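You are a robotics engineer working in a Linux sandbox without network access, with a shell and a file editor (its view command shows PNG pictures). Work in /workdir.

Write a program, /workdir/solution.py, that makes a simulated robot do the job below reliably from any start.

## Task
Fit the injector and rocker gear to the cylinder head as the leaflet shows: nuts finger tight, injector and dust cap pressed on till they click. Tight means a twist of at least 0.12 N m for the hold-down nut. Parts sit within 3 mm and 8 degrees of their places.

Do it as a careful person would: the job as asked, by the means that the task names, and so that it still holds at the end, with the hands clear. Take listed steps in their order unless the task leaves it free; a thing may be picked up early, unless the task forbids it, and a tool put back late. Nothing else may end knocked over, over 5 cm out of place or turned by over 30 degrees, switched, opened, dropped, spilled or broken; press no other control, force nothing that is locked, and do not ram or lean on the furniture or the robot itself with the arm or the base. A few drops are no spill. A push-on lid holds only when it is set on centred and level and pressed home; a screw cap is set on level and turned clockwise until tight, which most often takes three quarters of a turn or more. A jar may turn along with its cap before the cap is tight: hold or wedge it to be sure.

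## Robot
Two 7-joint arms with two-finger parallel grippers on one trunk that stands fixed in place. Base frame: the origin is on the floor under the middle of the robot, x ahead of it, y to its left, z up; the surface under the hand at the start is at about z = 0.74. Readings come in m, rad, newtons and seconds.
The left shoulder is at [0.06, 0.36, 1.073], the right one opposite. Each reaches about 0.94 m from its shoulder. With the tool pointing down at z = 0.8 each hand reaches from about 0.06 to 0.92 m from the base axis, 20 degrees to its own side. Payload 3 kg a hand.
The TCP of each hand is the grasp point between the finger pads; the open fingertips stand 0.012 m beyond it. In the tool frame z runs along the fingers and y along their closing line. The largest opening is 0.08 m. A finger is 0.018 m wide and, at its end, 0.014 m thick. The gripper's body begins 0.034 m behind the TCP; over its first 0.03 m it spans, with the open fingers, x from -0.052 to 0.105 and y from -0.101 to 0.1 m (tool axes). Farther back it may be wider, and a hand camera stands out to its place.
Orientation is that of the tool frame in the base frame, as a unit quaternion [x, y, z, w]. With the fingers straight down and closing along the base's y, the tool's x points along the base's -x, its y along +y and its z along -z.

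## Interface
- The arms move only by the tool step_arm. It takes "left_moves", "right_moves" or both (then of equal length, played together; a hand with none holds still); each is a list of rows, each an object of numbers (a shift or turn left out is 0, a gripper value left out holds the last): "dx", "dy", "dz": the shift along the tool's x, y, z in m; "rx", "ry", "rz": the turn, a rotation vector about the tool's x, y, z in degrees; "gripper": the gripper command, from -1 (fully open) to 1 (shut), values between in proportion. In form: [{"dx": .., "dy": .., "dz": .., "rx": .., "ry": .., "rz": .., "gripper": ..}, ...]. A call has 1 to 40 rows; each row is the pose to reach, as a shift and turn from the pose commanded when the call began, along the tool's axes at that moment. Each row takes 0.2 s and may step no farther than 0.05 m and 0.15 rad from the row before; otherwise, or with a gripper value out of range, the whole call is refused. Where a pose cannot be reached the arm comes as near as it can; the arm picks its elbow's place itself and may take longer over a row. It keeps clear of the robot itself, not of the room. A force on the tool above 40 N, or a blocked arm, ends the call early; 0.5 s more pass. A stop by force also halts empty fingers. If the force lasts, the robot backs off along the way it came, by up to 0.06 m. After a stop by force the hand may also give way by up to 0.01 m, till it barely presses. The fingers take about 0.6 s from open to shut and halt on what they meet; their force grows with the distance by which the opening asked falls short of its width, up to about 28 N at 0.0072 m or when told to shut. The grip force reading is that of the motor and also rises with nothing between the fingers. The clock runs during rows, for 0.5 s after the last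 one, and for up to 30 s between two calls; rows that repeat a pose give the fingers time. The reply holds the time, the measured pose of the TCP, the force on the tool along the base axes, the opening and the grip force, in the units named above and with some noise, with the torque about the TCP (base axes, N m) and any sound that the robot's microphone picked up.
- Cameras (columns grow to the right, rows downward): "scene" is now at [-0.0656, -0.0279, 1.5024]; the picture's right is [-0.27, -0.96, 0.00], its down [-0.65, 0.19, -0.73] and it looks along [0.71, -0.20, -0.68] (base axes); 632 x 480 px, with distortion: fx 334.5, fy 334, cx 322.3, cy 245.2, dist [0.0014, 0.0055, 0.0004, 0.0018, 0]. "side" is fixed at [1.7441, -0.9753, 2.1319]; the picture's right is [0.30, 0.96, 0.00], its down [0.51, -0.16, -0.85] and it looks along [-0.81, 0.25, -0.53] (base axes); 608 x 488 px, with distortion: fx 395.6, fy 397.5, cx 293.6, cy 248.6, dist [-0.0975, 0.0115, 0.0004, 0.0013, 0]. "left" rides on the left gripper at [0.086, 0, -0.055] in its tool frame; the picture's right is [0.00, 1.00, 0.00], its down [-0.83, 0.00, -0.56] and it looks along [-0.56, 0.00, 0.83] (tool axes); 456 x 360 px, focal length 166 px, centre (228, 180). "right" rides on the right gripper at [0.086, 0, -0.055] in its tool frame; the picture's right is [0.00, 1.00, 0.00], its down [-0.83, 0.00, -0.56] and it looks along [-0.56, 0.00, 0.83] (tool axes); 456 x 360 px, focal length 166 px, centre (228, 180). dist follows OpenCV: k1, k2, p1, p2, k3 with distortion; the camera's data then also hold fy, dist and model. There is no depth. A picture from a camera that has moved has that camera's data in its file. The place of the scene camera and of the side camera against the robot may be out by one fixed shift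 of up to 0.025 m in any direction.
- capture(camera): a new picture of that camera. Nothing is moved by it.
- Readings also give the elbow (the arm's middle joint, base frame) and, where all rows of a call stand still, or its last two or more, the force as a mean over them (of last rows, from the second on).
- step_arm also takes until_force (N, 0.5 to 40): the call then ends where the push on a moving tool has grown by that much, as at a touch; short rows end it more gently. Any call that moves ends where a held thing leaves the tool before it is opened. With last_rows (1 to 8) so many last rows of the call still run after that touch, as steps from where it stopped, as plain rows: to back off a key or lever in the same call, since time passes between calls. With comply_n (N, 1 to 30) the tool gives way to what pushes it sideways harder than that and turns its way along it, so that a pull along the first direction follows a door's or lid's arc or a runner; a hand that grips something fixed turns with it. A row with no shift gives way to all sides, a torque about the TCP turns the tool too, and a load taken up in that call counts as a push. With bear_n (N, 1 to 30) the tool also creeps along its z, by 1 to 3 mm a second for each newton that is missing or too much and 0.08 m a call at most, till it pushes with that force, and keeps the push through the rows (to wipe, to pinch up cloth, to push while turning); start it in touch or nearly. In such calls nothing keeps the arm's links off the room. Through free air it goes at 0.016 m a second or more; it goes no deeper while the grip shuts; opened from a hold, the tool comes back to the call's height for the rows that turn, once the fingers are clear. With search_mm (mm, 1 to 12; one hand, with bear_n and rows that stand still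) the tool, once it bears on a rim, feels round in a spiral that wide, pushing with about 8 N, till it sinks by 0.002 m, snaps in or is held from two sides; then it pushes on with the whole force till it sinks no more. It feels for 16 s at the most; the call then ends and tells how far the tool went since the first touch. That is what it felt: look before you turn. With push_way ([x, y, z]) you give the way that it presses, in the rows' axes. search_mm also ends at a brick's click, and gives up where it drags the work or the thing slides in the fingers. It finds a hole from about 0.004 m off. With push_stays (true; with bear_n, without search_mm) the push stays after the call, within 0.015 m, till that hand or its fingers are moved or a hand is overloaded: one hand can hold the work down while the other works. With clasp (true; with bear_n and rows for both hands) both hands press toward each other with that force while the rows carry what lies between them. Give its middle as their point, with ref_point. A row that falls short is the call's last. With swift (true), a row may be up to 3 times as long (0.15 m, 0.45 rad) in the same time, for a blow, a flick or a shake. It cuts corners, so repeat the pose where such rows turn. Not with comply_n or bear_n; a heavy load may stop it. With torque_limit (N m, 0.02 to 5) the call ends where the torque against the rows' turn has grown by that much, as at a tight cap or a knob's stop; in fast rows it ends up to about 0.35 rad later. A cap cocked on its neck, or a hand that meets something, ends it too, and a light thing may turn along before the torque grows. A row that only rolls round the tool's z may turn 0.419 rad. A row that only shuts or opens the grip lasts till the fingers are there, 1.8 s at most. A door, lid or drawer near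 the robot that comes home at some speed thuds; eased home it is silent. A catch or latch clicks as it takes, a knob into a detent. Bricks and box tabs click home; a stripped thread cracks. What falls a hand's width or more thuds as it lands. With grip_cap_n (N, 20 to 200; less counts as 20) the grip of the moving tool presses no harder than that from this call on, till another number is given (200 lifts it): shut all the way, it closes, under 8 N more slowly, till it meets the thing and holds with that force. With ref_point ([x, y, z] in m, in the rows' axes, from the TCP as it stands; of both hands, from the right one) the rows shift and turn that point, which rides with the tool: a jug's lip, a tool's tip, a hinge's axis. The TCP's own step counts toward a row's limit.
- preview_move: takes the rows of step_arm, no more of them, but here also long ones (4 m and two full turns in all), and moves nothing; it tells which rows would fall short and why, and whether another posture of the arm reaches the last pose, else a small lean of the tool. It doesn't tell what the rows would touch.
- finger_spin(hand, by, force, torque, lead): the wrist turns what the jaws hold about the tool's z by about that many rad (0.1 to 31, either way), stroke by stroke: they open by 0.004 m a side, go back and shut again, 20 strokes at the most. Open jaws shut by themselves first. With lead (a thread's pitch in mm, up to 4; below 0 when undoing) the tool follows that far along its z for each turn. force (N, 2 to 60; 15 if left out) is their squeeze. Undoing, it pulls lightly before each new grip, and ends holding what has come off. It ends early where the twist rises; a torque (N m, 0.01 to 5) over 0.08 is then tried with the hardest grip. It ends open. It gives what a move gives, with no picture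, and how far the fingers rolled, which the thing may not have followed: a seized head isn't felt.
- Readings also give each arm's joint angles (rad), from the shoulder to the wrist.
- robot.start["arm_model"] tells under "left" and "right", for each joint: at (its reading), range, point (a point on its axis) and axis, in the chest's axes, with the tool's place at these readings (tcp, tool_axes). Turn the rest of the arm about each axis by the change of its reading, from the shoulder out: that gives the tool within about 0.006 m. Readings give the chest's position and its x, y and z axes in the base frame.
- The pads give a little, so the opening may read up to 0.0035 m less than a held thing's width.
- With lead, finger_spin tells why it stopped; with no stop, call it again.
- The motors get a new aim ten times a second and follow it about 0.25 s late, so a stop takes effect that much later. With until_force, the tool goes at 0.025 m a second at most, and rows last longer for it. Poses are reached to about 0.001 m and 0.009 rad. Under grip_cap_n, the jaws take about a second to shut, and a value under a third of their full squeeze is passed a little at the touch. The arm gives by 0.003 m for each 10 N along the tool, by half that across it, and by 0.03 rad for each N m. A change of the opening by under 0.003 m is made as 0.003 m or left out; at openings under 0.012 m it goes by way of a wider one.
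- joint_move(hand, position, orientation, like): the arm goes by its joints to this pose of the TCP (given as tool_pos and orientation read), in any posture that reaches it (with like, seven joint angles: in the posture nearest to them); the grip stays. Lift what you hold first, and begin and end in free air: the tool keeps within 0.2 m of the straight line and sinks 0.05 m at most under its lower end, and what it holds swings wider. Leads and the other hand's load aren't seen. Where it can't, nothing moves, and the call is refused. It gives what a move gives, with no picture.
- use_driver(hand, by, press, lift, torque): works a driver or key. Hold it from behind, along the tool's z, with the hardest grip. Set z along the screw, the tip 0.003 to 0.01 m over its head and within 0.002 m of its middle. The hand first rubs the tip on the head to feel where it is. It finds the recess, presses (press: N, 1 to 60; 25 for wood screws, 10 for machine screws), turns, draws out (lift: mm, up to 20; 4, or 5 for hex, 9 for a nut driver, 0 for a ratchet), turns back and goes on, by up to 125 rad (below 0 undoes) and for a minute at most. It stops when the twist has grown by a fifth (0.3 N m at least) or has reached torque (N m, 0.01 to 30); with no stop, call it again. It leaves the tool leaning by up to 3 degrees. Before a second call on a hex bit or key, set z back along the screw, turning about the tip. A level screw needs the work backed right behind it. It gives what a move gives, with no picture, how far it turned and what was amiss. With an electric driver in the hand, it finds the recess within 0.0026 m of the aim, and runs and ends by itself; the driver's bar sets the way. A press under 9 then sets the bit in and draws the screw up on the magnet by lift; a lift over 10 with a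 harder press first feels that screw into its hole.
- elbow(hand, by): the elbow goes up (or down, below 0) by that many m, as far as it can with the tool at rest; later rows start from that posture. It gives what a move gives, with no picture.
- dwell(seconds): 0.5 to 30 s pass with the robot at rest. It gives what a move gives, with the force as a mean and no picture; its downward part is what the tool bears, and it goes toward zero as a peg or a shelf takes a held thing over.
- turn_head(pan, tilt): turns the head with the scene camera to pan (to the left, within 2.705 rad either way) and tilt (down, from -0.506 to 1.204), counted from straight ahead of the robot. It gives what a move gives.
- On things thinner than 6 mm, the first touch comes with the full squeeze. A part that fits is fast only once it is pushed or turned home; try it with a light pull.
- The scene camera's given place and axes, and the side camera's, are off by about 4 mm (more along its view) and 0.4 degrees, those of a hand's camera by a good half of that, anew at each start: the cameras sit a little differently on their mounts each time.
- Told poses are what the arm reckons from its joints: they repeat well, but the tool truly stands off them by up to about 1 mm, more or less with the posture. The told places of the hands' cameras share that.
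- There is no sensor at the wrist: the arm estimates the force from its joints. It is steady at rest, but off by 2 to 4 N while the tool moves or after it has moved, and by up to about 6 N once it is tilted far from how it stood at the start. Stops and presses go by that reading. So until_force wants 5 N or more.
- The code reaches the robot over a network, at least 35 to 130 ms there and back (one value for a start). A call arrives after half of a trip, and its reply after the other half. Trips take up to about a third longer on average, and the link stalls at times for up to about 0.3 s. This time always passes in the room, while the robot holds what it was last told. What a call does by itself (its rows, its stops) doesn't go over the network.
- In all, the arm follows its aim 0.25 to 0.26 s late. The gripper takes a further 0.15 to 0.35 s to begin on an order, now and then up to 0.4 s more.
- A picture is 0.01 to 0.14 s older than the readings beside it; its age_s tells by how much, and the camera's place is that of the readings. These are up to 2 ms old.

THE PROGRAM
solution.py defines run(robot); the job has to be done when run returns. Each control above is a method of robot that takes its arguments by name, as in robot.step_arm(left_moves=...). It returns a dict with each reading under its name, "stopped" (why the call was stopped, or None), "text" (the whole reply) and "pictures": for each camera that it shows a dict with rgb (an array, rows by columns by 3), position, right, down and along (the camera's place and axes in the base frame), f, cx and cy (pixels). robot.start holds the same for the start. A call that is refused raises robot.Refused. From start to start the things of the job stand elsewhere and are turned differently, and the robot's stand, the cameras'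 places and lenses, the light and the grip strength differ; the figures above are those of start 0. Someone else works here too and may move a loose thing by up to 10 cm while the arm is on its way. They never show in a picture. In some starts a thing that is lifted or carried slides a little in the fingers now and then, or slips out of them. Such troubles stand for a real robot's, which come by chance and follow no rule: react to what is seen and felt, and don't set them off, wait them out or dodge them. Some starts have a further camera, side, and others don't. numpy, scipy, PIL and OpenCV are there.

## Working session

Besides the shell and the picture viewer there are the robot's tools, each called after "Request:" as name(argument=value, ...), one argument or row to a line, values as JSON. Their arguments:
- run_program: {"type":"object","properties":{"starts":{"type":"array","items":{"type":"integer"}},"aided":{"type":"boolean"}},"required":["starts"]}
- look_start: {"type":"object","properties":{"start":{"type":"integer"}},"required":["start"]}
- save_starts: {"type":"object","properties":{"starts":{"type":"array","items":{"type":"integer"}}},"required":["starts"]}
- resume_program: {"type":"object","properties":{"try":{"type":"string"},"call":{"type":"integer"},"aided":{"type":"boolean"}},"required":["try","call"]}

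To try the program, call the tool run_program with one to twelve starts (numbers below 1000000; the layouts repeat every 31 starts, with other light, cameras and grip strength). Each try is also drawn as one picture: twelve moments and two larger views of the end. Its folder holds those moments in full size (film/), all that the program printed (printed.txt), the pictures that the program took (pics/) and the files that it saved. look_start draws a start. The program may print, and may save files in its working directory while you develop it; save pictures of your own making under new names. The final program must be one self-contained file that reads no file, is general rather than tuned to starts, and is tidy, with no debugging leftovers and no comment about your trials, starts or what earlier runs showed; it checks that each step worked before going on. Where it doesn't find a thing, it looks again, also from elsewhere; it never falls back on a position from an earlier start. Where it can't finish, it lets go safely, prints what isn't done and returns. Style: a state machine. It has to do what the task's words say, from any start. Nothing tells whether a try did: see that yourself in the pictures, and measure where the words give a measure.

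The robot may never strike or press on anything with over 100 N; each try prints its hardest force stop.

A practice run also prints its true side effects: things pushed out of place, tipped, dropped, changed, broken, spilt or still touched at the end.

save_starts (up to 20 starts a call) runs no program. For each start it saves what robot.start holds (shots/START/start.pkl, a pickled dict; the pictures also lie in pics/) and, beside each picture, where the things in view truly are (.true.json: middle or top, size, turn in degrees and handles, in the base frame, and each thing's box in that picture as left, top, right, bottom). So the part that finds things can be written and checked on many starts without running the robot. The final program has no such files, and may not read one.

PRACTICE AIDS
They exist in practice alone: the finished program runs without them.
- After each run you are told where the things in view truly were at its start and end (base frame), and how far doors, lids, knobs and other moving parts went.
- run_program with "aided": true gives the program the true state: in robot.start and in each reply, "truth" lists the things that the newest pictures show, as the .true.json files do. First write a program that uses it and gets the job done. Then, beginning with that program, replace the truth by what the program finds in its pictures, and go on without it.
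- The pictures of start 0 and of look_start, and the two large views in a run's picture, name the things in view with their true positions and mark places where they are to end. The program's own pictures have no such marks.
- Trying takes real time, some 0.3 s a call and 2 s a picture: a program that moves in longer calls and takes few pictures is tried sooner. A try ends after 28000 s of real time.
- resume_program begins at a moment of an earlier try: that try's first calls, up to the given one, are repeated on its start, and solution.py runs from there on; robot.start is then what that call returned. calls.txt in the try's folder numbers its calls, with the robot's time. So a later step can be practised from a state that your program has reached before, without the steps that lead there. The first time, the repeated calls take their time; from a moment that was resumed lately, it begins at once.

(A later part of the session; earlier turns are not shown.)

```bash
cd /workdir && cat src/40_arm.py src/50_plan.py
```

```text
# ---------------------------------------------------------------- the arms

WIDEST = 0.08
FINGERTIP = 12 * MM
THREAD_PITCH = 1.5 * MM
NUT_TWIST = 0.2
BODY_SKIN = np.vstack([solid.skin(6 * MM) for solid in (
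    box(-20, 20, -102, 102, -50, -34), box(-31, 31, -102, 102, -110, -50), box(-52, -28, -16, 16, -85, -43),
    box(72, 107, -13, 13, -85, -46), box(25, 80, -13, 13, -100, -62))])
WRIST_SKIN = rod(100, -270, -110, corners=16).skin(15 * MM)
FOREARM_SKIN = rod(120, -60, 300, corners=16).skin(15 * MM)


class Setback(Exception):
    """Something did not go as planned. It may name the state in which the job is to resume."""

    def __init__(self, reason, resume=None):
        super().__init__(reason)
        self.resume = resume


@functools.lru_cache(maxsize=None)
def finger_skin(millimetres):
    return np.vstack([solid.skin(2.5 * MM) for solid in finger_solids(millimetres * MM)])


class Link:
    """The robot, with its latest readings."""

    def __init__(self, robot):
        self.robot, self.readings, self.snaps = robot, dict(robot.start), 0

    def call(self, control, **arguments):
        try:
            reply = getattr(self.robot, control)(**arguments)
        except self.robot.Refused as refusal:
            raise Setback(f"{control} was refused: {refusal}") from refusal
        self.readings.update(reply)
        self.snaps += any(sound in str(reply.get("heard")) for sound in ("snap", "click"))
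        return reply


class Arm:
    """One arm with its gripper and hand camera.

    Its aim is the pose last commanded, and its clarity the support that this camera gives to a true fit."""

    def __init__(self, link, name):
        self.link, self.name, self.side = link, name, 1 if name == "left" else -1
        self.shoulder = np.array(link.readings["chest position"]) + (0.06, 0.36 * self.side, 0)
        self.rest = pose((0.36, 0.52 * self.side, TABLE + 0.4)) @ DOWN
        self.mount = CAMERA_MOUNT.copy()
        self.camera_offsets = []
        self.head, self.clarity = None, None
        self.aim = self.tool

    def reading(self, name):
        return self.link.readings[f"{self.name}_{name}"]

    @property
    def tool(self):
        return pose(self.reading("tool_pos"), Rotation.from_quat(self.reading("orientation")).as_matrix())

    @property
    def opening(self):
        return self.reading("width")

    def look(self):
        self.link.call("dwell", seconds=0.5)
        picture = self.link.call("capture", camera=self.name)["pictures"][self.name]
        view = View(picture, self.opening, self.mount)
        self.camera_offsets.append(view.tool[:3, 3] - self.tool[:3, 3])
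        view.tool[:3, 3] -= np.median(self.camera_offsets, axis=0)
        return view

    # What the arm can reach

    def attitude(self, tool):
        """The tool's lean as a rotation vector, its heading, and that heading from the wrist's middle."""
        lean = swing(-UP, tool[:3, 2])
        outward = tool[:3, 3] - 0.2 * tool[:3, 2] - self.shoulder
        middle = np.arctan2(outward[1], outward[0]) - self.side * np.pi / 4
        roll = wrap(yaw_of(spin(*-lean) @ tool @ DOWN) - middle)
        return lean, middle + roll, roll

    def wrist(self, tool):
        flange = tool[:3, 3] - 0.207 * tool[:3, 2]
        inward = self.shoulder - flange
        return flange + 0.088 * unit(inward - tool[:3, 2] * (inward @ tool[:3, 2]))

    def strain(self, tool):
        """Nought for an easy pose, growing toward the arm's limits and infinite beyond them."""
        lean, _, roll = self.attitude(tool)
        stretch = np.linalg.norm(self.wrist(tool) - self.shoulder)
        lean, across = np.linalg.norm(lean), -self.side * tool[1, 3]
        if not 0.24 < stretch < 0.713 or abs(roll) > 2.6 or lean > 52 * DEG or across > 0.36:
            return np.inf
        return (max(stretch - 0.66, 0) / 0.05) ** 2 + (roll / 2.4) ** 4 + (lean / 0.6) ** 2 + 2 * max(across, 0)

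    def forearm(self, tool):
        """Points on the wrist and on the forearm, whose elbow stands above its line to the shoulder."""
        wrist = self.wrist(tool)
        link = pose(wrist, swing(UP, unit(self.shoulder - wrist)))
        return np.vstack([carry(tool, WRIST_SKIN), carry(link, FOREARM_SKIN)])

    def swivel(self):
        """The angle by which the elbow stands off the upright plane through shoulder and wrist."""
        line = unit(self.wrist(self.tool) - self.shoulder)
        elbow, upward = (unit(way - line * (way @ line)) for way in (self.reading("elbow") - self.shoulder, UP))
        return np.arccos(np.clip(elbow @ upward, -1, 1))

    def is_wound_up(self):
        """Whether the upper arm has rolled over, which leaves the shoulder little range."""
        return abs(self.reading("joint angles")[2]) > np.pi / 2

    # Moving

    def unwind(self):
        """Takes the usual posture again, at the arm's place of rest."""
        self.link.call("joint_move", hand=self.name, position=self.rest[:3, 3].tolist(), orientation=[0, 1, 0, 0],
                       like=[-0.5, -0.5, 0, 2.5, 0, 1, 0])
        self.aim = self.tool

    def between(self, start, goal, step=0.045, turn=0.13):
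        """Poses from start to goal that keep the wrist's roll within its range."""
        (lean0, heading0, _), (lean1, heading1, _) = self.attitude(start), self.attitude(goal)
        angle = np.linalg.norm(lean1 - lean0) + abs(heading1 - heading0)
        count = int(max(gap(start, goal) / step, angle / turn)) + 1
        return [pose(start[:3, 3] + t * (goal[:3, 3] - start[:3, 3]), lean0 + t * (lean1 - lean0))
                @ spin(z=heading0 + t * (heading1 - heading0)) @ DOWN
                for t in np.arange(1, count + 1) / count]

    def play(self, poses, opening=None, **options):
        """Plays one row for each pose, and tells why the arm stopped early, if it did."""
        back, rows = inverse(self.aim), []
        for target in poses:
            change = back @ target
            values = np.r_[change[:3, 3], turn_of(change) / DEG].tolist()
            rows.append(dict(zip(("dx", "dy", "dz", "rx", "ry", "rz"), values)))
            if opening is not None:
                rows[-1]["gripper"] = float(1 - 2 * np.clip(opening / WIDEST, 0, 1))
        stopped = self.link.call("step_arm", **{f"{self.name}_moves": rows}, **options)["stopped"]
        self.aim = poses[-1] if self.is_at(poses[-1], 2.5 * MM) and not stopped else self.tool
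        return stopped

    def move(self, *goals, opening=None, step=0.045):
        """Moves through free air."""
        legs = zip((self.aim,) + goals, goals)
        poses = [target for start, goal in legs for target in self.between(start, goal, step)]
        for first in range(0, len(poses), 20):
            chunk = poses[first:first + 20]
            stopped = self.play(chunk, opening)
            if not stopped and len(chunk) > 4 and self.swivel() > 20 * DEG:
                self.link.call("elbow", hand=self.name, by=0.4)
            if not stopped and not self.is_at(chunk[-1], 2.5 * MM):
                stopped = self.play(self.between(self.aim, chunk[-1], step)[:20])
            if stopped or not self.is_at(chunk[-1], 8 * MM if chunk[-1] is poses[-1] else 25 * MM):
                raise Setback(f"the {self.name} arm did not get there ({stopped or 'it fell short'})")

    def is_at(self, goal, within):
        return is_near(self.tool, goal, within, 14 * within)

    def settle(self, goal):
        """Moves to a goal in free air, and works off most of what the arm lags."""
        self.move(goal, step=0.02)
        for _ in range(2):
            if not self.is_at(goal, 0.55 * MM):
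                lag = np.r_[self.tool[:3, 3] - self.aim[:3, 3], turn_of(self.tool @ inverse(self.aim))]
                self.aim = nudged(self.aim, 0.6 * lag)
                self.move(goal)

    def feel(self, goal, force=9):
        """Moves slowly toward the goal, until it is there or is stopped twice; tells whether it is there."""
        for _ in range(2):
            if not self.play(self.between(self.aim, goal, 5 * MM)[:40], until_force=force) \
                    or self.is_at(goal, 1.5 * MM):
                break
        return self.is_at(goal, 2.5 * MM)

    def bear(self, force, rows, **options):
        """Presses straight down with that force."""
        self.play([self.aim] * rows, bear_n=force, push_way=(-self.tool[2, :3]).tolist(), **options)
        self.aim = self.tool

    def twirl(self, angle):
        """Turns a nut on by that angle. Tells how far the fingers rolled, and whether the nut is tight."""
        reply = self.link.call("finger_spin", hand=self.name, by=angle, force=15, torque=NUT_TWIST,
                               lead=THREAD_PITCH / MM)
        self.aim = self.tool
        return reply.get("fingers rolled", 0), "torque asked" in str(reply["stopped"])

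    def grip(self, opening):
        """Drives the fingers to that opening, lifting them a little if they jam on the way."""
        for lift in (0, 1.5 * MM):
            if not self.play([raised(self.aim, lift)], opening):
                return
        raise Setback(f"the {self.name} fingers are jammed")


# ---------------------------------------------------------------- free space and grips

NO_LOAD = np.zeros((0, 3))


class Relief:
    """The height of everything on the table, millimetre by millimetre."""

    CORNER, CELLS, STEP = np.array([0.1, -0.9]), (1150, 1650), 0.1 * MM

    def __init__(self, bodies, floor=TABLE):
        heights = np.full(self.CELLS, round(floor / self.STEP), np.int16)
        for shape, frame in bodies:
            for solid in shape.solids + shape.guards:
                self.stamp(heights, solid.moved(frame))
        self.grown = {0: heights}

    def cells(self, points):
        return np.clip(np.round((points[:, :2] - self.CORNER) / MM).astype(int), 0, np.subtract(self.CELLS, 1))

    def stamp(self, heights, solid):
        cells = self.cells(solid.corners)
        low, high = cells.min(0), cells.max(0) + 1
        covered = np.zeros(high - low, np.uint8)
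        cv2.fillConvexPoly(covered, cv2.convexHull((cells - low)[:, ::-1].astype(np.int32)), 1)
        inside = np.argwhere(covered) + low
        index = tuple(inside.T)
        heights[index] = np.maximum(heights[index], np.round(solid.top(inside * MM + self.CORNER) / self.STEP))

    def heights(self, points, margin=0):
        """The height of the highest thing within margin millimetres beside each point."""
        if margin not in self.grown:
            form = cv2.MORPH_ELLIPSE if margin < 7 else cv2.MORPH_RECT
            self.grown[margin] = cv2.dilate(self.grown[0], cv2.getStructuringElement(form, (2 * margin + 1,) * 2))
        return self.grown[margin][tuple(self.cells(points).T)] * self.STEP

    def headroom(self, points, margin):
        return (points[:, 2] - self.heights(points, margin)).min()

    def crowding(self, arm, tool, opening):
        """Nought where the hand has ample room, more where it is tight, infinite where it collides."""
        fingers, body = carry(tool, finger_skin(round(opening / MM))), carry(tool, BODY_SKIN)
        if (self.headroom(fingers, 1) < 1.7 * MM or self.headroom(body, 4) < 2.5 * MM
                or self.headroom(arm.forearm(tool), 15) < 10 * MM):
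            return np.inf
        return (1.0 * (self.headroom(fingers, 3) < 1 * MM) + 0.3 * (self.headroom(fingers, 6) < 1 * MM)
                + 0.5 * (self.headroom(body, 10) < 6 * MM))

    def shortfall(self, arm, tool, opening, load):
        """How much higher the hand and its load must be to travel safely."""
        hand = carry(tool, np.vstack([finger_skin(round(opening / MM))[::3], BODY_SKIN, load]))
        return 12 * MM - self.headroom(np.vstack([hand, arm.forearm(tool)]), 15)


class Grip:
    """How a part sits in a hand. The fingertips reach by depth past the pinch; tool is in the part's frame."""

    def __init__(self, pinch, flip, pitch, depth):
        self.pinch, self.width, self.pitch, self.depth = pinch, pinch.width, pitch, depth
        self.firm = pinch.firm and depth > 1 * MM
        self.contact = pinch.frame @ spin(z=flip) @ DOWN @ spin(y=pitch)
        self.tool = self.contact @ shift(z=depth - FINGERTIP)
        self.cost = pinch.cost + min(abs(pitch) / (25 * DEG), 1.5) + (3.2 * MM - depth) / (3 * MM)


@functools.lru_cache(maxsize=None)
def grips_for(kind):
    """The grips in which the fingers touch the part at the pinch alone."""
    pitches = np.array([0, 4, 12, 24, 35, 45, 56, 66, 78, 90, 103, 135, 155])
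    flips = (0, np.pi) if kind.period > np.pi else (0,)
    grips = [Grip(pinch, flip, pitch * DEG, depth * MM)
             for pinch, flip, depth in itertools.product(kind.pinches, flips, (3.2, 1.2, -1))
             for pitch in np.union1d(pitches, -pitches) if pinch.rights or abs(pitch) < 50]
    return [grip for grip in grips if clears(kind, grip.tool, grip.width + 2 * MM, 0)]


def clears(kind, tool, opening, margin):
    hand = np.vstack([finger_skin(round(opening / MM)), BODY_SKIN[BODY_SKIN[:, 2] > -55 * MM]])
    return kind.shape.distance(carry(tool, hand)).min() > margin


class Approach:
    """How the open hand stands to a grip before it shuts; shutting then draws the part into that grip."""

    def __init__(self, spare, roll, twist, aside):
        self.spare, self.roll, self.twist, self.aside = spare * MM, roll * DEG, twist * DEG, aside
        self.cost = (12 - spare) / 10 + abs(roll) / 6 + abs(twist) / 12 + 2.5 * abs(aside)

    def stance(self, kind, grip):
        """The tool's pose in the part's frame, and the opening."""
        needed = grip.width + self.spare + 14 * MM * abs(np.sin(self.roll))
        if kind.is_small:
            needed += 7 * MM * abs(np.sin(self.twist))
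        else:
            needed = needed / np.cos(self.twist) + 20 * MM * abs(np.tan(self.twist))
        aside = self.aside * max(WIDEST - needed, 0) / 2
        contact = pose(grip.contact[:3, 3]) @ spin(z=self.twist) @ pose(turn=grip.contact[:3, :3]) @ spin(x=self.roll)
        return contact @ shift(0, aside, grip.depth - FINGERTIP), min(needed + 2 * abs(aside), WIDEST)


APPROACHES = [Approach(*values) for values in itertools.product(
    (12, 6), (0, 10, -10, 20, -20), (0, 14, -14, 28, -28, 45, -45, 58, -58), (0, 1, -1))]


class Plan:
    """One way to move a part: the arm, the open tool's pose in the part's frame, the grip and where it goes.

    The target is a seat in the head's frame, or else a stopover on the table."""

    def __init__(self, part, arm, stance, opening, grip, cost, target, to_seat):
        self.part, self.arm, self.stance, self.opening, self.grip = part, arm, stance, opening, grip
        self.cost, self.origin, self.target, self.to_seat = cost, part.frame, target, to_seat

    @property
    def pick(self):
        return self.part.frame @ self.stance

    @property
    def hover(self):
        """Where the open hand waits, with its fingertips just over the part."""
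        top = carry(self.part.frame, self.part.kind.shape.corners)[:, 2].max()
        tips = carry(self.pick, finger_skin(round(self.opening / MM)))[:, 2].min()
        return withdrawn(self.pick, top - tips + 14 * MM)


class Planner:
    """Finds the easiest way to bring a part to its seat, or to a better place on the table first."""

    DETOUR, DEAREST = 5.0, 45.0

    def __init__(self, arms, part, step, relief, shunned=()):
        self.arms, self.part, self.kind, self.step, self.relief = arms, part, part.kind, step, relief
        self.shunned, self.seatings, self.set_downs = shunned, {}, {}

    def best(self, limit, approaches=APPROACHES):
        best = None
        options = [(grip.cost + approach.cost, grip, approach) for grip in grips_for(self.kind)
                   for approach in approaches if abs(approach.twist) <= grip.pinch.twist]
        for cost, grip, approach in sorted(options, key=by_cost):
            if cost >= limit:
                break
            for plan in self.plans(grip, approach, lambda: limit):
                best, limit = plan, plan.cost
        return best

    def plans(self, grip, approach, limit):
        stance, opening = approach.stance(self.kind, grip)
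        for turned in self.kind.turns @ stance:
            pick = self.part.frame @ turned
            if pick[2, 2] > -0.6 or abs(pick[2, 1]) > 0.45:
                continue
            for arm in self.arms:
                end_cost, target, to_seat = self.ending(arm, grip, approach.cost < 2.4)
                cost = grip.cost + approach.cost + end_cost
                if cost < limit():
                    cost += arm.strain(pick) + arm.strain(withdrawn(pick, 0.05))
                if cost < limit():
                    cost += self.relief.crowding(arm, pick, opening)
                    cost += 4 * sum(is_near(pick, failed, 8 * MM, 15 * DEG) for failed in self.shunned)
                if cost < limit() and self.relief.crowding(arm, withdrawn(pick, 0.03), opening) < np.inf \
                        and clears(self.kind, stance, opening, 1.5 * MM):
                    yield Plan(self.part, arm, turned, opening, grip, cost, target, to_seat)

    def ending(self, arm, grip, may_seat):
        """The cost of all that follows the grip, the part's next pose, and whether that is its seat."""
        cost, seat = self.seating(arm, grip) if may_seat else (np.inf, None)
        if cost < self.DETOUR or self.kind is INJECTOR:
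            return cost, seat, True
        if (arm, grip) not in self.set_downs:
            self.set_downs[arm, grip] = self.setting_down(arm, grip)
        return min((cost, seat, True), (*self.set_downs[arm, grip], False), key=by_cost)

    def seating(self, arm, grip):
        """The cost of seating the part with this grip, and its turn on the seat in the head's frame."""
        step, best = self.step, self.seatings.get((arm, grip), (np.inf, None))
        if (arm, grip) in self.seatings or abs(grip.pitch) > step.pitch or not grip.firm:
            return best
        for seat in step.seat @ self.kind.turns:
            tool = raised(arm.head @ seat @ grip.tool, 0 if step.finish else step.rest)
            cost = arm.strain(tool) + arm.strain(raised(tool, step.entry + 8 * MM))
            cost += 3 + abs(grip.pitch) / (6 * DEG) if step.finish and grip.pitch else 0
            if cost < best[0]:
                best = min(best, (cost + self.relief.crowding(arm, tool, grip.width + 5 * MM), seat), key=by_cost)
        self.seatings[arm, grip] = best
        return best

    def setting_down(self, arm, grip):
        """The cost and pose of a stopover. A part let go at a tilt falls upright, or onto its side."""
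        best, axis = (np.inf, None), -np.sign(grip.pitch) * grip.contact[:3, 1]
        for tilt, extra in ((0, 0), (20, 1), (32, 3), (90, 12), (108, 12)) if grip.pinch.rights else ((0, 0),):
            if abs(abs(grip.pitch) - tilt * DEG) > 50 * DEG or (tilt and abs(grip.pitch) < 30 * DEG):
                continue
            tipped = spin(*axis * tilt * DEG)
            tipped = raised(tipped, -carry(tipped, self.kind.shape.corners)[:, 2].min())
            hand = carry(tipped @ grip.tool, np.vstack([BODY_SKIN, finger_skin(round(grip.width / MM))]))
            if hand[:, 2].min() < 1 * MM:
                continue
            righting = grip.tool @ spin(y=np.sign(grip.pitch) * (tilt - 48) * DEG - grip.pitch)
            for onward, frame in self.stopovers:
                tool = frame @ tipped @ grip.tool
                cost = self.DETOUR + extra + (onward if tilt < 90 else 2 * arm.strain(frame @ tipped @ righting))
                if cost < best[0]:
                    cost += 2 * arm.strain(tool)
                if cost < best[0]:
                    cost += self.relief.crowding(arm, raised(tool, 1 * MM), grip.width + 8 * MM)
                    best = min(best, (cost, frame @ tipped), key=by_cost)
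        return best

    def stopovers(self):
        """Poses on roomy spots of the table, each with the cost of going on to the seat from there."""
        head, radius = self.arms[0].head[:3, 3], round(self.kind.size.max() / MM / 2) + 22
        spots = head + list(itertools.product(np.arange(-0.24, 0.13, 0.03), np.arange(-0.48, 0.49, 0.04), [0]))
        spots = spots[(self.relief.heights(spots, radius) < TABLE + MM)
                      & (self.relief.heights(spots, 110) < TABLE + 0.06)]
        spots = sorted(spots, key=lambda spot: max(np.linalg.norm(spot - arm.shoulder) for arm in self.arms))
        onward = sorted(((grip.cost + self.seating(arm, grip)[0], arm, grip) for arm in self.arms
                         for grip in grips_for(self.kind)), key=by_cost)[:4]
        poses = []
        for (x, y, _), heading in itertools.product(spots[:12:3] + spots[12::8], np.arange(0, 360, 30) * DEG):
            frame = shift(x, y, TABLE) @ spin(z=heading) @ shift(*-self.kind.shape.middle[:2])
            poses.append((min(cost + 2 * arm.strain(frame @ turn @ grip.tool) for cost, arm, grip in onward
                              for turn in self.kind.turns[::len(self.kind.turns) // 3 or 1]), frame))
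        return sorted(poses, key=by_cost)[:60]


def route(arm, goal, relief, opening, load):
    """Poses from the tool to the goal that pass over all that stands between them."""
    line = [arm.aim] + arm.between(arm.aim, goal, 14 * MM, 0.042)
    heights = np.array([tool[2, 3] for tool in line])
    needed = heights + np.maximum([relief.shortfall(arm, tool, opening, load) for tool in line], 0)
    arch = np.minimum(np.maximum.accumulate(needed), np.maximum.accumulate(needed[::-1])[::-1])
    stops = sorted({*range(0, len(line), 3), len(line) - 1})
    return [raised(line[k], arch[max(k - 2, 0):k + 3].max() - heights[k]) for k in stops] + [goal]


def vantages(arm, point, radius, relief, bodies):
    """The cost of two tool poses from which the camera sees all about the point, close up and from two sides."""
    options = []
    headings, leans, slants = np.radians(range(0, 360, 30)), np.radians([0, -20, -35, 20]), np.radians([3, 18, 30, 42])
    for heading, lean, slant, spare in itertools.product(headings, leans, slants, (0, 0.035, 0.08, 0.14, 0.2)):
        distance, attitude = 0.11 + radius + spare, spin(z=heading) @ spin(y=lean) @ DOWN
        if slant - radius / distance > -8 * DEG:
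            ray = attitude[:3, :3] @ (-np.sin(slant), 0, np.cos(slant))
            tool = shift(*point - distance * ray) @ attitude @ shift(*-CAMERA_MOUNT[:3, 3])
            options.append((arm.strain(tool) + 20 * spare + 4 * max(0.7 + ray[2], 0), tool, ray))
    around = point + np.c_[circle(0.6 * radius, corners=5), np.zeros(5)]

    def first_free(candidates):
        for cost, tool, ray in sorted(candidates, key=by_cost):
            if cost == np.inf:
                break
            eye = (tool @ CAMERA_MOUNT)[:3, 3]
            if relief.shortfall(arm, tool, WIDEST, NO_LOAD) <= 0 and not any(
                    shape.hides(carry(inverse(frame), eye), carry(inverse(frame), around), 0).sum() > 1
                    for shape, frame in bodies):
                return cost, tool, ray
        return np.inf, None, None

    cost, first, sight = first_free(options)
    if first is None:
        return np.inf, []
    more, second, _ = first_free([(cost + angle_between(first, tool) + 8 * (ray @ sight > 0.87), tool, ray)
                                  for cost, tool, ray in options if ray @ sight < 0.96])
    return (cost + 20, [first]) if second is None else (cost + more, [first, second])
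```

```bash
cd /workdir && cat src/55_bench.py src/57_rake.py; cat dev/wrap.py; cat dev/lg.sh; cat build.sh; cat dev/hand_map.py
```

```text
# ---------------------------------------------------------------- what is known of the table

FLAT = (5 * MM, 5 * MM, 0.7 * MM, 0.001, 0.001, 0.05)
HEADINGS = np.arange(-42, 43, 3) * DEG
TUBE_ON_BOARD = shift(50 * MM, 55 * MM)


class Bench:
    """The head, the fixtures, the loose parts, the parts that are fitted and the steps still to do."""

    def __init__(self):
        self.head, self.fixtures, self.parts, self.seated = None, {}, [], []
        self.steps = list(STEPS)

    def bodies(self, but=None, head=None):
        """All that stands on the table, as shapes with their poses."""
        if self.head is None:
            return []
        head = self.head if head is None else head
        return ([(HEAD, head), *self.fixtures.items()] + [(step.kind.shape, head @ seat) for step, seat in self.seated]
                + [(part.kind.shape, part.frame) for part in self.parts if part is not but])

    def outlook(self, part):
        """The last step that takes such a part, and all else that will stand on the table by then."""
        index = max(index for index, step in enumerate(STEPS) if step.kind is part.kind)
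        later = [step.kind for step in STEPS[index + 1:]]
        return STEPS[index], ([(HEAD, self.head), *self.fixtures.items()]
                              + [(step.kind.shape, self.head @ step.seat) for step in STEPS[:index]]
                              + [(other.kind.shape, other.frame) for other in self.parts if other.kind in later])

    def missing(self):
        """The kinds of part of which too few have been found."""
        known, needed = [part.kind for part in self.parts], [step.kind for step in self.steps]
        return {kind for kind in needed if needed.count(kind) > known.count(kind)}

    def airspace(self, but=None):
        """The relief for moving about, which allows for parts that have not been found yet."""
        unseen = [BOARD + min(kind.size[2], PEDESTAL.size[2]) for kind in self.missing()]
        return Relief(self.bodies(but), TABLE + max(unseen, default=0))

    def is_taken(self, point):
        """Whether a known part lies at the point."""
        return any(part.kind.shape.distance(carry(inverse(part.frame), [point]))[0] < 3 * MM for part in self.parts)

    def add(self, part):
        if part.kind in self.missing() and not self.is_taken(part.middle):
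            self.parts.append(part)

    def atlas(self, views, radius, near=0.3, floors=BOARDS):
        """An atlas of the table, without the known bodies but for those that things may lie on."""
        screens = [body for body in self.bodies() if body[0] not in floors]
        return Atlas(views, screens, ((near + 1.02) / 2, self.head[1, 3]), ((1.02 - near) / 2, 0.59), radius)

    def find_head(self, views):
        frames = Atlas(views, (), (0.68, -0.13), (0.2, 0.42), 0.16).outlines(HEAD, HEADINGS[::2], 3)
        fit = max((Fit(HEAD, frame, views, FLAT, (4, 3, 2, 1.5)) for frame in frames), key=lambda fit: fit.support)
        if fit.support < 0.15:
            raise Setback("the cylinder head was not found")
        self.head = fit.frame

    def find_fixtures(self, views):
        """Finds the kit boards, the tube that holds the injector and the leaflet."""
        self.fixtures.clear()
        for shape in (ROCKER_BOARD, INJECTOR_BOARD, LEAFLET):
            if shape is LEAFLET:
                frames = self.atlas(views, 0.26, 0.5, ()).paper_edges(np.ptp(shape.corners[:, 1]), HEADINGS, 6)
            else:
                frames = [frame for frame in self.atlas(views, 0.16).outlines(shape, HEADINGS, 3)
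                          if all(gap(frame, other) > 0.15 for other in self.fixtures.values())]
            fits = [Fit(shape, frame, views, FLAT, (6, 4, 3, 2, 1.5), self.bodies()) for frame in frames]
            if not fits:
                raise Setback("the kit boards and the leaflet were not all found")
            self.fixtures[shape] = max(fits, key=lambda fit: fit.support).frame
        self.fixtures[TUBE] = self.fixtures[INJECTOR_BOARD] @ TUBE_ON_BOARD

    def leads(self, views, kinds, fallen):
        """The points where parts of these kinds may stand, or lie if they have fallen, the likeliest first."""
        if kinds[0].is_small:
            return self.atlas(views, 0.02).yellow_spots(8)
        atlas, found = self.atlas(views, 0.085), []
        for kind in self.missing() & set(kinds):
            for roll in kind.rolls if fallen else kind.rolls[:1]:
                headings = np.arange(0, 2 * np.pi if roll else kind.period, 7.5 * DEG)
                frames = atlas.outlines(kind.shape, headings, 2 if roll else 5, roll, FLOORS)
                found += [(rank, *carry(frame, kind.shape.middle)) for rank, frame in enumerate(frames)]
        points = []
        for _, *point in sorted(found):
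            if all(np.linalg.norm(other - point) > 15 * MM for other in points):
                points.append(np.array(point))
        return points


# ---------------------------------------------------------------- parts that no hand can reach

class Rake:
    """Pushes a part out from behind the head, stroke by stroke, with the injector as a longer finger."""

    STROKE, RUN_UP, LIFT = 30 * MM, 11 * MM, 25 * MM
    ATTITUDES = [spin(*lean * DEG * way, 0) @ spin(z=heading * DEG) for lean in (0, 10, 20, 30, 40)
                 for way in circle(1, corners=12 if lean else 1) for heading in range(0, 360, 20)]

    def __init__(self, arms, bench, part):
        step, bodies = bench.outlook(part)
        self.part, self.relief, self.head = part, Relief(bench.bodies(part)), bench.head
        self.planner = Planner(arms, Part(part.kind, part.frame), step, Relief(bodies))
        self.goal = None

    def plan_from(self, frame, limit=14, approaches=APPROACHES[:1]):
        """A way to fit the part from that pose, when its turn has come."""
        self.planner.part.frame = frame
        return self.planner.best(limit, approaches)

    def is_needed(self):
        frame = self.part.frame
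        return lean_of(frame) < 0.1 and not self.plan_from(frame) and not self.plan_from(frame, 25, APPROACHES)

    def next_stroke(self, arm, held):
        """The stroke that brings the part nearer to a place in reach; none if it is there or cannot get there."""
        if self.plan_from(self.part.frame):
            return None
        for anew in (self.goal is None, True):
            self.goal = self.find_goal(arm, held) if anew else self.goal
            if self.goal is None:
                return None
            way = (self.goal - self.part.middle) * (1, 1, 0)
            stroke = np.linalg.norm(way) > self.STROKE / 2 and self.stroke(arm, held, self.part.frame,
                                                                           self.STROKE * unit(way))
            if stroke:
                return stroke
        return None

    def find_goal(self, arm, held):
        """The nearest place where a hand can take the part, and to which the arm can push it in a line."""
        ways = np.c_[circle(self.STROKE, corners=24), np.zeros(24)]
        for count in range(8):
            ways = [way for way in ways if self.stroke(arm, held, pose(count * way) @ self.part.frame, way)]
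            plans = [(self.plan_from(pose((count + 1) * way) @ self.part.frame), way) for way in ways]
            if any(plan for plan, _ in plans):
                way = min(((plan.cost, way) for plan, way in plans if plan), key=by_cost)[1]
                return self.part.middle + (count + 1.5) * way
        return None

    def stroke(self, arm, held, frame, way):
        """The tool's poses before and after it pushes the part from that pose along the way, if it can."""
        kind, ahead = self.part.kind, unit(way)
        skin, centre = carry(frame, kind.skin), carry(frame, kind.centre)
        if min(self.relief.headroom(skin + share * way, 3) for share in (0.5, 1)) < -3 * MM:
            return None
        in_line = np.abs((skin - centre) @ np.cross(UP, ahead)) < 4 * MM
        touch = centre + ahead * (((skin[in_line] - centre) @ ahead).min() - 3.5 * MM)
        touch[2] = skin[:, 2].min() + 5 * MM
        tips, back = (pose(touch - self.RUN_UP * ahead), pose(touch + way)), inverse(held)
        options = [(arm.strain(tips[0] @ attitude @ back) + 2 * lean_of(attitude), attitude)
                   for attitude in self.ATTITUDES]
        for cost, attitude in sorted(options, key=by_cost):
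            if cost == np.inf:
                break
            first, last = (tip @ attitude for tip in tips)
            if arm.strain(last @ back) < np.inf and self.is_free(arm, held, first, last, frame) \
                    and self.shows(raised(first @ back, self.LIFT), held, centre):
                return first @ back, last @ back
        return None

    def is_free(self, arm, held, first, last, frame):
        """Whether the injector and the hand have room all along a stroke, and come down clear of the part."""
        places = (first, last, pose((last - first)[:3, 3] / 2) @ first)
        return (all(self.relief.crowding(arm, place @ inverse(held), INJECTOR.pinches[0].width) < np.inf
                    and self.relief.headroom(carry(place, INJECTOR.skin), 3) > 1 * MM for place in places)
                and all(self.part.kind.shape.distance(carry(inverse(frame) @ raised(first, height), INJECTOR.skin)).min()
                        > 3 * MM for height in (0, 8 * MM)))

    def shows(self, tool, held, point):
        """Whether the hand's camera sees the point past the head and the injector."""
        eye = (tool @ CAMERA_MOUNT)[:3, 3]
        return not any(shape.hides(carry(inverse(frame), eye), carry(inverse(frame), [point]), 6 * MM)[0]
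                       for shape, frame in ((HEAD, self.head), (INJECTOR.shape, tool @ held)))


# ======================= dev wrapper (not part of the final program)
import resource, pickle, time, sys, os, traceback
np.set_printoptions(precision=1, suppress=True, linewidth=200)
LOG = open('log.txt', 'w'); ALL = open('all.txt', 'w'); NCALL = [0]; NPIC = [0]; JOB = [None]; TRUTH = []; STATE = ['']; FITS = []
def log(*a):
    print(*a, file=LOG, flush=True); print(*a, file=ALL, flush=True)
def p6(f): return f"{np.round(f[:3,3]*1000,1)}{np.round(turn_of(f)/DEG,1)}"
_call = Link.call
def call(self, control, **kw):
    try: r = _call(self, control, **kw)
    except Setback as e:
        log('  REFUSED', control, e); raise
    NCALL[0] += 1
    if control == 'capture':
        d = dict(self.readings); d['cam'] = kw['camera']; d['tag'] = STATE[0]; d.pop('arm_model', None)
        d['pictures'] = {kw['camera']: r['pictures'][kw['camera']]}
        d['step'] = JOB[0].step.name if JOB[0].bench.steps else ''
        pickle.dump(d, open(f'snap_{NPIC[0]:03d}.pkl', 'wb')); NPIC[0] += 1
        TRUTH[:] = r.get('truth', [])
        return r
    lines = [l for l in r['text'].split('\n') if not l.startswith(('time', 'left', 'right', 'chest', 'head pan', 'truth', 'stops so far'))]
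    if control == 'dwell':
        if lines: log('  dwell', lines)
        return r
    if control == 'elbow':
        print(f"    #{NCALL[0]} elbow {kw['hand']} sw={JOB[0].arms[kw['hand']=='right'].swivel()/DEG:.0f}", file=ALL); return r
    h = kw.get('hand') or ('left' if 'left_moves' in kw else 'right')
    opt = {k: v for k, v in kw.items() if not k.endswith('_moves') and k not in ('hand', 'push_way', 'lead', 'force')}
    rows = kw.get(h + '_moves', []); last = rows[-1] if rows else {}
    txt = ' | '.join(lines).replace("the force on the tool changed by as much as was asked; the commanded pose now lies on the row's line, as far along as the tool got", 'touch')
    if opt or r['stopped'] or lines or len(rows) == 1 and 'gripper' in rows[0]:
        extra = f'h={JOB[0].height()*1000:.1f}' if JOB[0].held is not None and STATE[0] in ('insert', 'press', 'tighten', 'release') else ''
        log(f"  #{NCALL[0]} t={r['time']:.0f} {control[:6]} {h[0]} n={len(rows)} {opt or ''} pos={np.array(r[h+'_tool_pos'])*1000} F={r[h+'_wrist_force']} w={r[h+'_width']*1000:.1f} g={r[h+'_grasp_force']} {extra} {txt[:400]}")
    else:
        print(f"    #{NCALL[0]} t={r['time']:.1f} {h[0]} n={len(rows)} last={[round(last.get(k,0)*(1000 if k[0]=='d' else 1),1) for k in ('dx','dy','dz','rx','ry','rz','gripper')]} pos={np.array(r[h+'_tool_pos'])*1000} F={r[h+'_wrist_force']} w={r[h+'_width']*1000:.1f} q={r[h+'_joint angles']}", file=ALL, flush=True)
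    return r
Link.call = call
_look = Arm.look
def look(self):
    v = _look(self); v.number = NPIC[0] - 1; return v
Arm.look = look
TNAME = {'injector': 'new injector', 'clamp': 'injector clamp', 'nut': 'hold-down nut', 'bridge': 'valve bridge', 'pedestal': 'rocker pedestal', 'long rocker': 'long rocker arm', 'short rocker': 'short rocker arm', 'dust cap': 'dust cap'}
def vs_truth(kind, frame):
    c = carry(frame, kind.shape.middle); T = [t for t in TRUTH if t['name'] == TNAME[kind.name]]
    if not T: return ''
    t = min(T, key=lambda t: np.linalg.norm(c - t['centre']))
    return f"err {(c - t['centre'])*1000} true tilt {t['tilt']} yaw {t['yaw']}"
def report(tag, kind, fit):
    nums = [getattr(v, 'number', -1) for v in fit.views]
    log(f"  {tag} {kind.name if kind else 'head'} v{nums[:4]} sup {fit.support:.2f} moved {p6(fit.motion)} at {fit.frame[:3,3]*1000} lean {lean_of(fit.frame)/DEG:.0f} {vs_truth(kind, fit.frame) if kind else ''}")
    FITS.append((kind.name if kind else 'head', nums, fit.frame, [(v.tool.copy(), v.mount.copy()) for v in fit.views]))
_fit = Fit.__init__
def fit_init(self, shape, frame, views, *a, **k):
    _fit(self, shape, frame, views, *a, **k)
    caller = sys._getframe(1).f_code.co_name
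    if caller in ('see_head',): report(caller, next((s.kind for s in STEPS if s.kind.shape is shape), None), self)
Fit.__init__ = fit_init
_rec, _fol = Scene.recognise, Scene.follow
def rec(self, kinds):
    kind, fit = _rec(self, kinds)
    if kind: report('recognise', kind, fit)
    else: log('  recognise nothing at', self.point * 1000)
    return kind, fit
def fol(self, part):
    fit = _fol(self, part); report(f'follow d={gap(fit.frame, part.frame)*1000:.1f}', part.kind, fit); return fit
Scene.recognise, Scene.follow = rec, fol
_sh = Job.see_held
def sh(self, view):
    old = self.held; _sh(self, view); d = inverse(old) @ self.held
    log(f"  see_held {self.part.kind.name} v[{view.number}] sup {self.seen.support:.2f} {'SLID' if self.seen.spread[2] > 0.001 else ''} change {p6(d)} {vs_truth(self.part.kind, self.seen.frame)}")
    FITS.append((self.part.kind.name, [view.number], self.seen.frame, [(view.tool.copy(), view.mount.copy())]))
Job.see_held = sh
def traced(name, f):
    def g(self, *a):
        STATE[0] = name; JOB[0] = self; pl = self.plan
        log(f"== {name} [{self.step.name if self.bench.steps else ''}] #{NCALL[0]} t={self.link.readings['time']:.0f} cpu={time.process_time():.0f} mb={resource.getrusage(0).ru_maxrss//1024} pic {NPIC[0]}" + (f" plan {pl.arm.name} cost {pl.cost:.1f} pitch {pl.grip.pitch/DEG:.0f} x {pl.grip.contact[0,3]*1000:.0f} depth {pl.grip.depth*1000} open {pl.opening*1000:.0f} seat {pl.to_seat} lean {lean_of(pl.pick@DOWN)/DEG:.0f}" if name == 'inspect' else '') + (f" held {p6(self.held)}" if name in ('insert',) else ''))
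        try:
            r = f(self, *a)
            if name == 'calibrate': log('  clarity', [round(a.clarity, 2) for a in self.arms])
            if name == 'check': report('check', self.part.kind, self.seen)
            return r
        except Exception as e:
            log('  EXC', repr(e) if isinstance(e, Setback) else traceback.format_exc()); raise
        finally:
            pickle.dump(FITS, open('fits.pkl', 'wb'))
            pickle.dump(dict(head=[a.head for a in self.arms], mount=[a.mount for a in self.arms], off=[a.camera_offsets for a in self.arms],
                fixtures=[(k, self.bench.fixtures[s]) for k, s in dict(LEAFLET=LEAFLET, TUBE=TUBE, A=INJECTOR_BOARD, B=ROCKER_BOARD).items() if s in self.bench.fixtures],
                parts=[(p.kind.name, p.frame) for p in self.bench.parts], seated=[(s.name, f) for s, f in self.bench.seated]), open(f'state_{NCALL[0]:04d}.pkl', 'wb'))
    return g
for n in 'survey calibrate find_parts choose inspect pick set_down align insert press tighten release check recover finish give_up push_out find_again'.split():
    if hasattr(Job, n): setattr(Job, n, traced(n, getattr(Job, n)))
#!/bin/bash
# lg.sh run from-pattern lines
grep -v -e "see_head" -e "dwell" /workdir/runs/$1/log.txt | sed 's/stops so far: [0-9]*, the hardest at [0-9]* N\( | \)\?//; s/; the commanded pose is now the measured one//; s/(the readings are from after the stop)//' | grep -v -E "^  #[0-9]+ t=[0-9]+ step_a [lr] n=([2-9]|[12][0-9])  pos.* w=[0-9.]+ *$" | grep -A${3:-30} -m1 -- "$2" | cut -c1-${4:-200}
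#!/bin/bash
# usage: build.sh [dev files...]  -> solution.py
cd /workdir; cat src/*.py "$@" > solution.py; python3 -c "import ast;ast.parse(open('solution.py').read())" && wc -l solution.py
# usage: hand_map.py run snap : draws relief + hand skin from a snapshot
exec(open('/workdir/dev/data.py').read())
K={s.kind.name:s.kind for s in STEPS}; SH=dict(LEAFLET=LEAFLET,TUBE=TUBE,A=INJECTOR_BOARD,B=ROCKER_BOARD); ST={s.name:s for s in STEPS}
def state(run,call):
    f=[f for f in sorted(glob.glob(f'/workdir/runs/{run}/state_*.pkl')) if int(f[-8:-4])<=call][-1]; S=pickle.load(open(f,'rb'))
    b=Bench(); b.head=S['head'][1]; b.fixtures={SH[k]:f for k,f in S['fixtures']}; b.parts=[Part(K[k],f) for k,f in S['parts']]; b.seated=[(ST[n],f) for n,f in S['seated']]; b.steps=list(STEPS[len(b.seated):])
    class R: pass
    r=R(); r.start=pickle.load(open(f'/workdir/shots/{int(run.split("start")[1])%31}/start.pkl','rb')); link=Link(r); arms=[Arm(link,n) for n in('left','right')]
    for a,h,m,o in zip(arms,S['head'],S['mount'],S['off']): a.head=h; a.mount[:]=m; a.camera_offsets=o
    return b,arms
def view_of(run,k,arms):
    d=pickle.load(open(f'/workdir/runs/{run}/snap_{k:03d}.pkl','rb')); a=arms[d['cam']=='right']
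    v=View(pic(d),d[d['cam']+'_width'],a.mount); v.tool[:3,3]-=np.median(a.camera_offsets,axis=0); v.number=k; v.d=d; return v
def topmap(b,pts,c,half=200,size=400):
    rel=Relief(b.bodies()); H=rel.grown[0]; c=rel.cells(np.array([c]))[0]
    im=H[c[0]-half:c[0]+half,c[1]-half:c[1]+half][::-1,::-1]; im=cv2.applyColorMap(np.clip(np.sqrt((im-TABLE+1e-6)/0.27)*255,0,255).astype(np.uint8),cv2.COLORMAP_TURBO)[:,:,::-1].copy()
    for q in rel.cells(pts): im[np.clip(half-1-(q[0]-c[0]),0,2*half-1),np.clip(half-1-(q[1]-c[1]),0,2*half-1)]=255
    return cv2.resize(im,(size,size),interpolation=cv2.INTER_AREA)
def fk(model,q,chest=np.array([0,0,1.0729])):
    T=np.eye(4); P=[];A=[]
    for a0,p,ax,qi in zip(model['at'],model['point'],model['axis'],q):
        p=np.array(p);ax=np.array(ax); P.append(carry(T,p)+chest); A.append(T[:3,:3]@ax)
        T=T@pose(p,ax*(qi-a0))@pose(-p)
    return np.array(P),np.array(A),shift(*chest)@T@pose(model['tcp'],np.array(model['tool_axes']).T)
```

```bash
cd /workdir && for s in 32 41 48 53 57 69; do echo "### $s"; grep -E "EXC|Not done" runs/020_start$s/log.txt | cut -c1-130 | uniq -c | head -14; done; grep -c SLID runs/020_start*/log.txt
```

```text
### 32
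      4   EXC Setback('no nut can be gripped where it lies')
### 41
     10   EXC Setback('the long rocker does not lie as it did')
      1   EXC Setback('no long rocker was found')
### 48
      1   EXC Setback('the bridge is not in the fingers')
      1   EXC Setback('the fingers have too little room at the bridge')
      1   EXC Setback('the bridge does not lie as it did')
      1   EXC Setback('the fingers have too little room at the bridge')
      1   EXC Setback('the bridge does not lie as it did')
      1   EXC Setback('the fingers have too little room at the bridge')
      1   EXC Setback('the bridge does not lie as it did')
      1   EXC Setback('the fingers have too little room at the bridge')
      1   EXC Setback('the bridge does not lie as it did')
      1   EXC Setback('the fingers have too little room at the bridge')
      1   EXC Setback('the fingers met something on their way to the short rocker')
      1   EXC Setback('the fingers have too little room at the dust cap')
### 53
      1   EXC Setback('the right arm did not get there (stopped in row 4 (right hand): the arm was blocked; the commanded pose is now the 
      2   EXC Setback('the fingers met something on their way to the bridge')
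      1   EXC Setback('the right arm did not get there (stopped in row 1 (right hand): the arm was blocked (forearm on something outside);
      1   EXC Setback('the right arm did not get there (stopped in row 4 (right hand): the arm was blocked; the commanded pose is now the 
      1   EXC Setback('the right arm did not get there (stopped in row 1 (right hand): the arm was blocked (forearm on something outside);
      1   EXC Setback('the right arm did not get there (stopped in row 4 (right hand): the force on the tool passed its limit at 40 N (the
      1   EXC Setback('the right arm did not get there (stopped in row 1 (right hand): the arm was blocked (forearm on something outside);
      1   EXC Setback('the right arm did not get there (stopped in row 4 (right hand): the arm was blocked (forearm on something outside);
      2   EXC Setback('the right arm did not get there (stopped in row 4 (right hand): the force on the tool passed its limit at 40 N (the
      2   EXC Setback('the right arm did not get there (stopped in row 4 (right hand): the arm was blocked; the commanded pose is now the 
### 57
      1   EXC Setback('the right arm did not get there (stopped in row 4 (right hand): the force on the tool passed its limit at 40 N (the
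      3   EXC Setback('the right arm did not get there (stopped in row 4 (right hand): the arm was blocked; the commanded pose is now the 
      1   EXC Setback('the right arm did not get there (stopped in row 4 (right hand): the force on the tool passed its limit at 40 N (the
      2   EXC Setback('the right arm did not get there (stopped in row 4 (right hand): the arm was blocked; the commanded pose is now the 
      5   EXC Setback('the right arm did not get there (stopped in row 4 (right hand): the force on the tool passed its limit at 40 N (the
      1   EXC Setback('the right arm did not get there (stopped in row 4 (right hand): the arm was blocked; the commanded pose is now the 
### 69
      1   EXC Setback('the short rocker is not on the head')
      1   EXC Setback('no short rocker can be gripped where it lies')
      2   EXC Setback('no short rocker was found')
runs/020_start32/log.txt:0
runs/020_start33/log.txt:3
runs/020_start37/log.txt:0
runs/020_start41/log.txt:0
runs/020_start45/log.txt:0
runs/020_start48/log.txt:4
runs/020_start53/log.txt:0
runs/020_start57/log.txt:0
runs/020_start62/log.txt:1
runs/020_start69/log.txt:1
```

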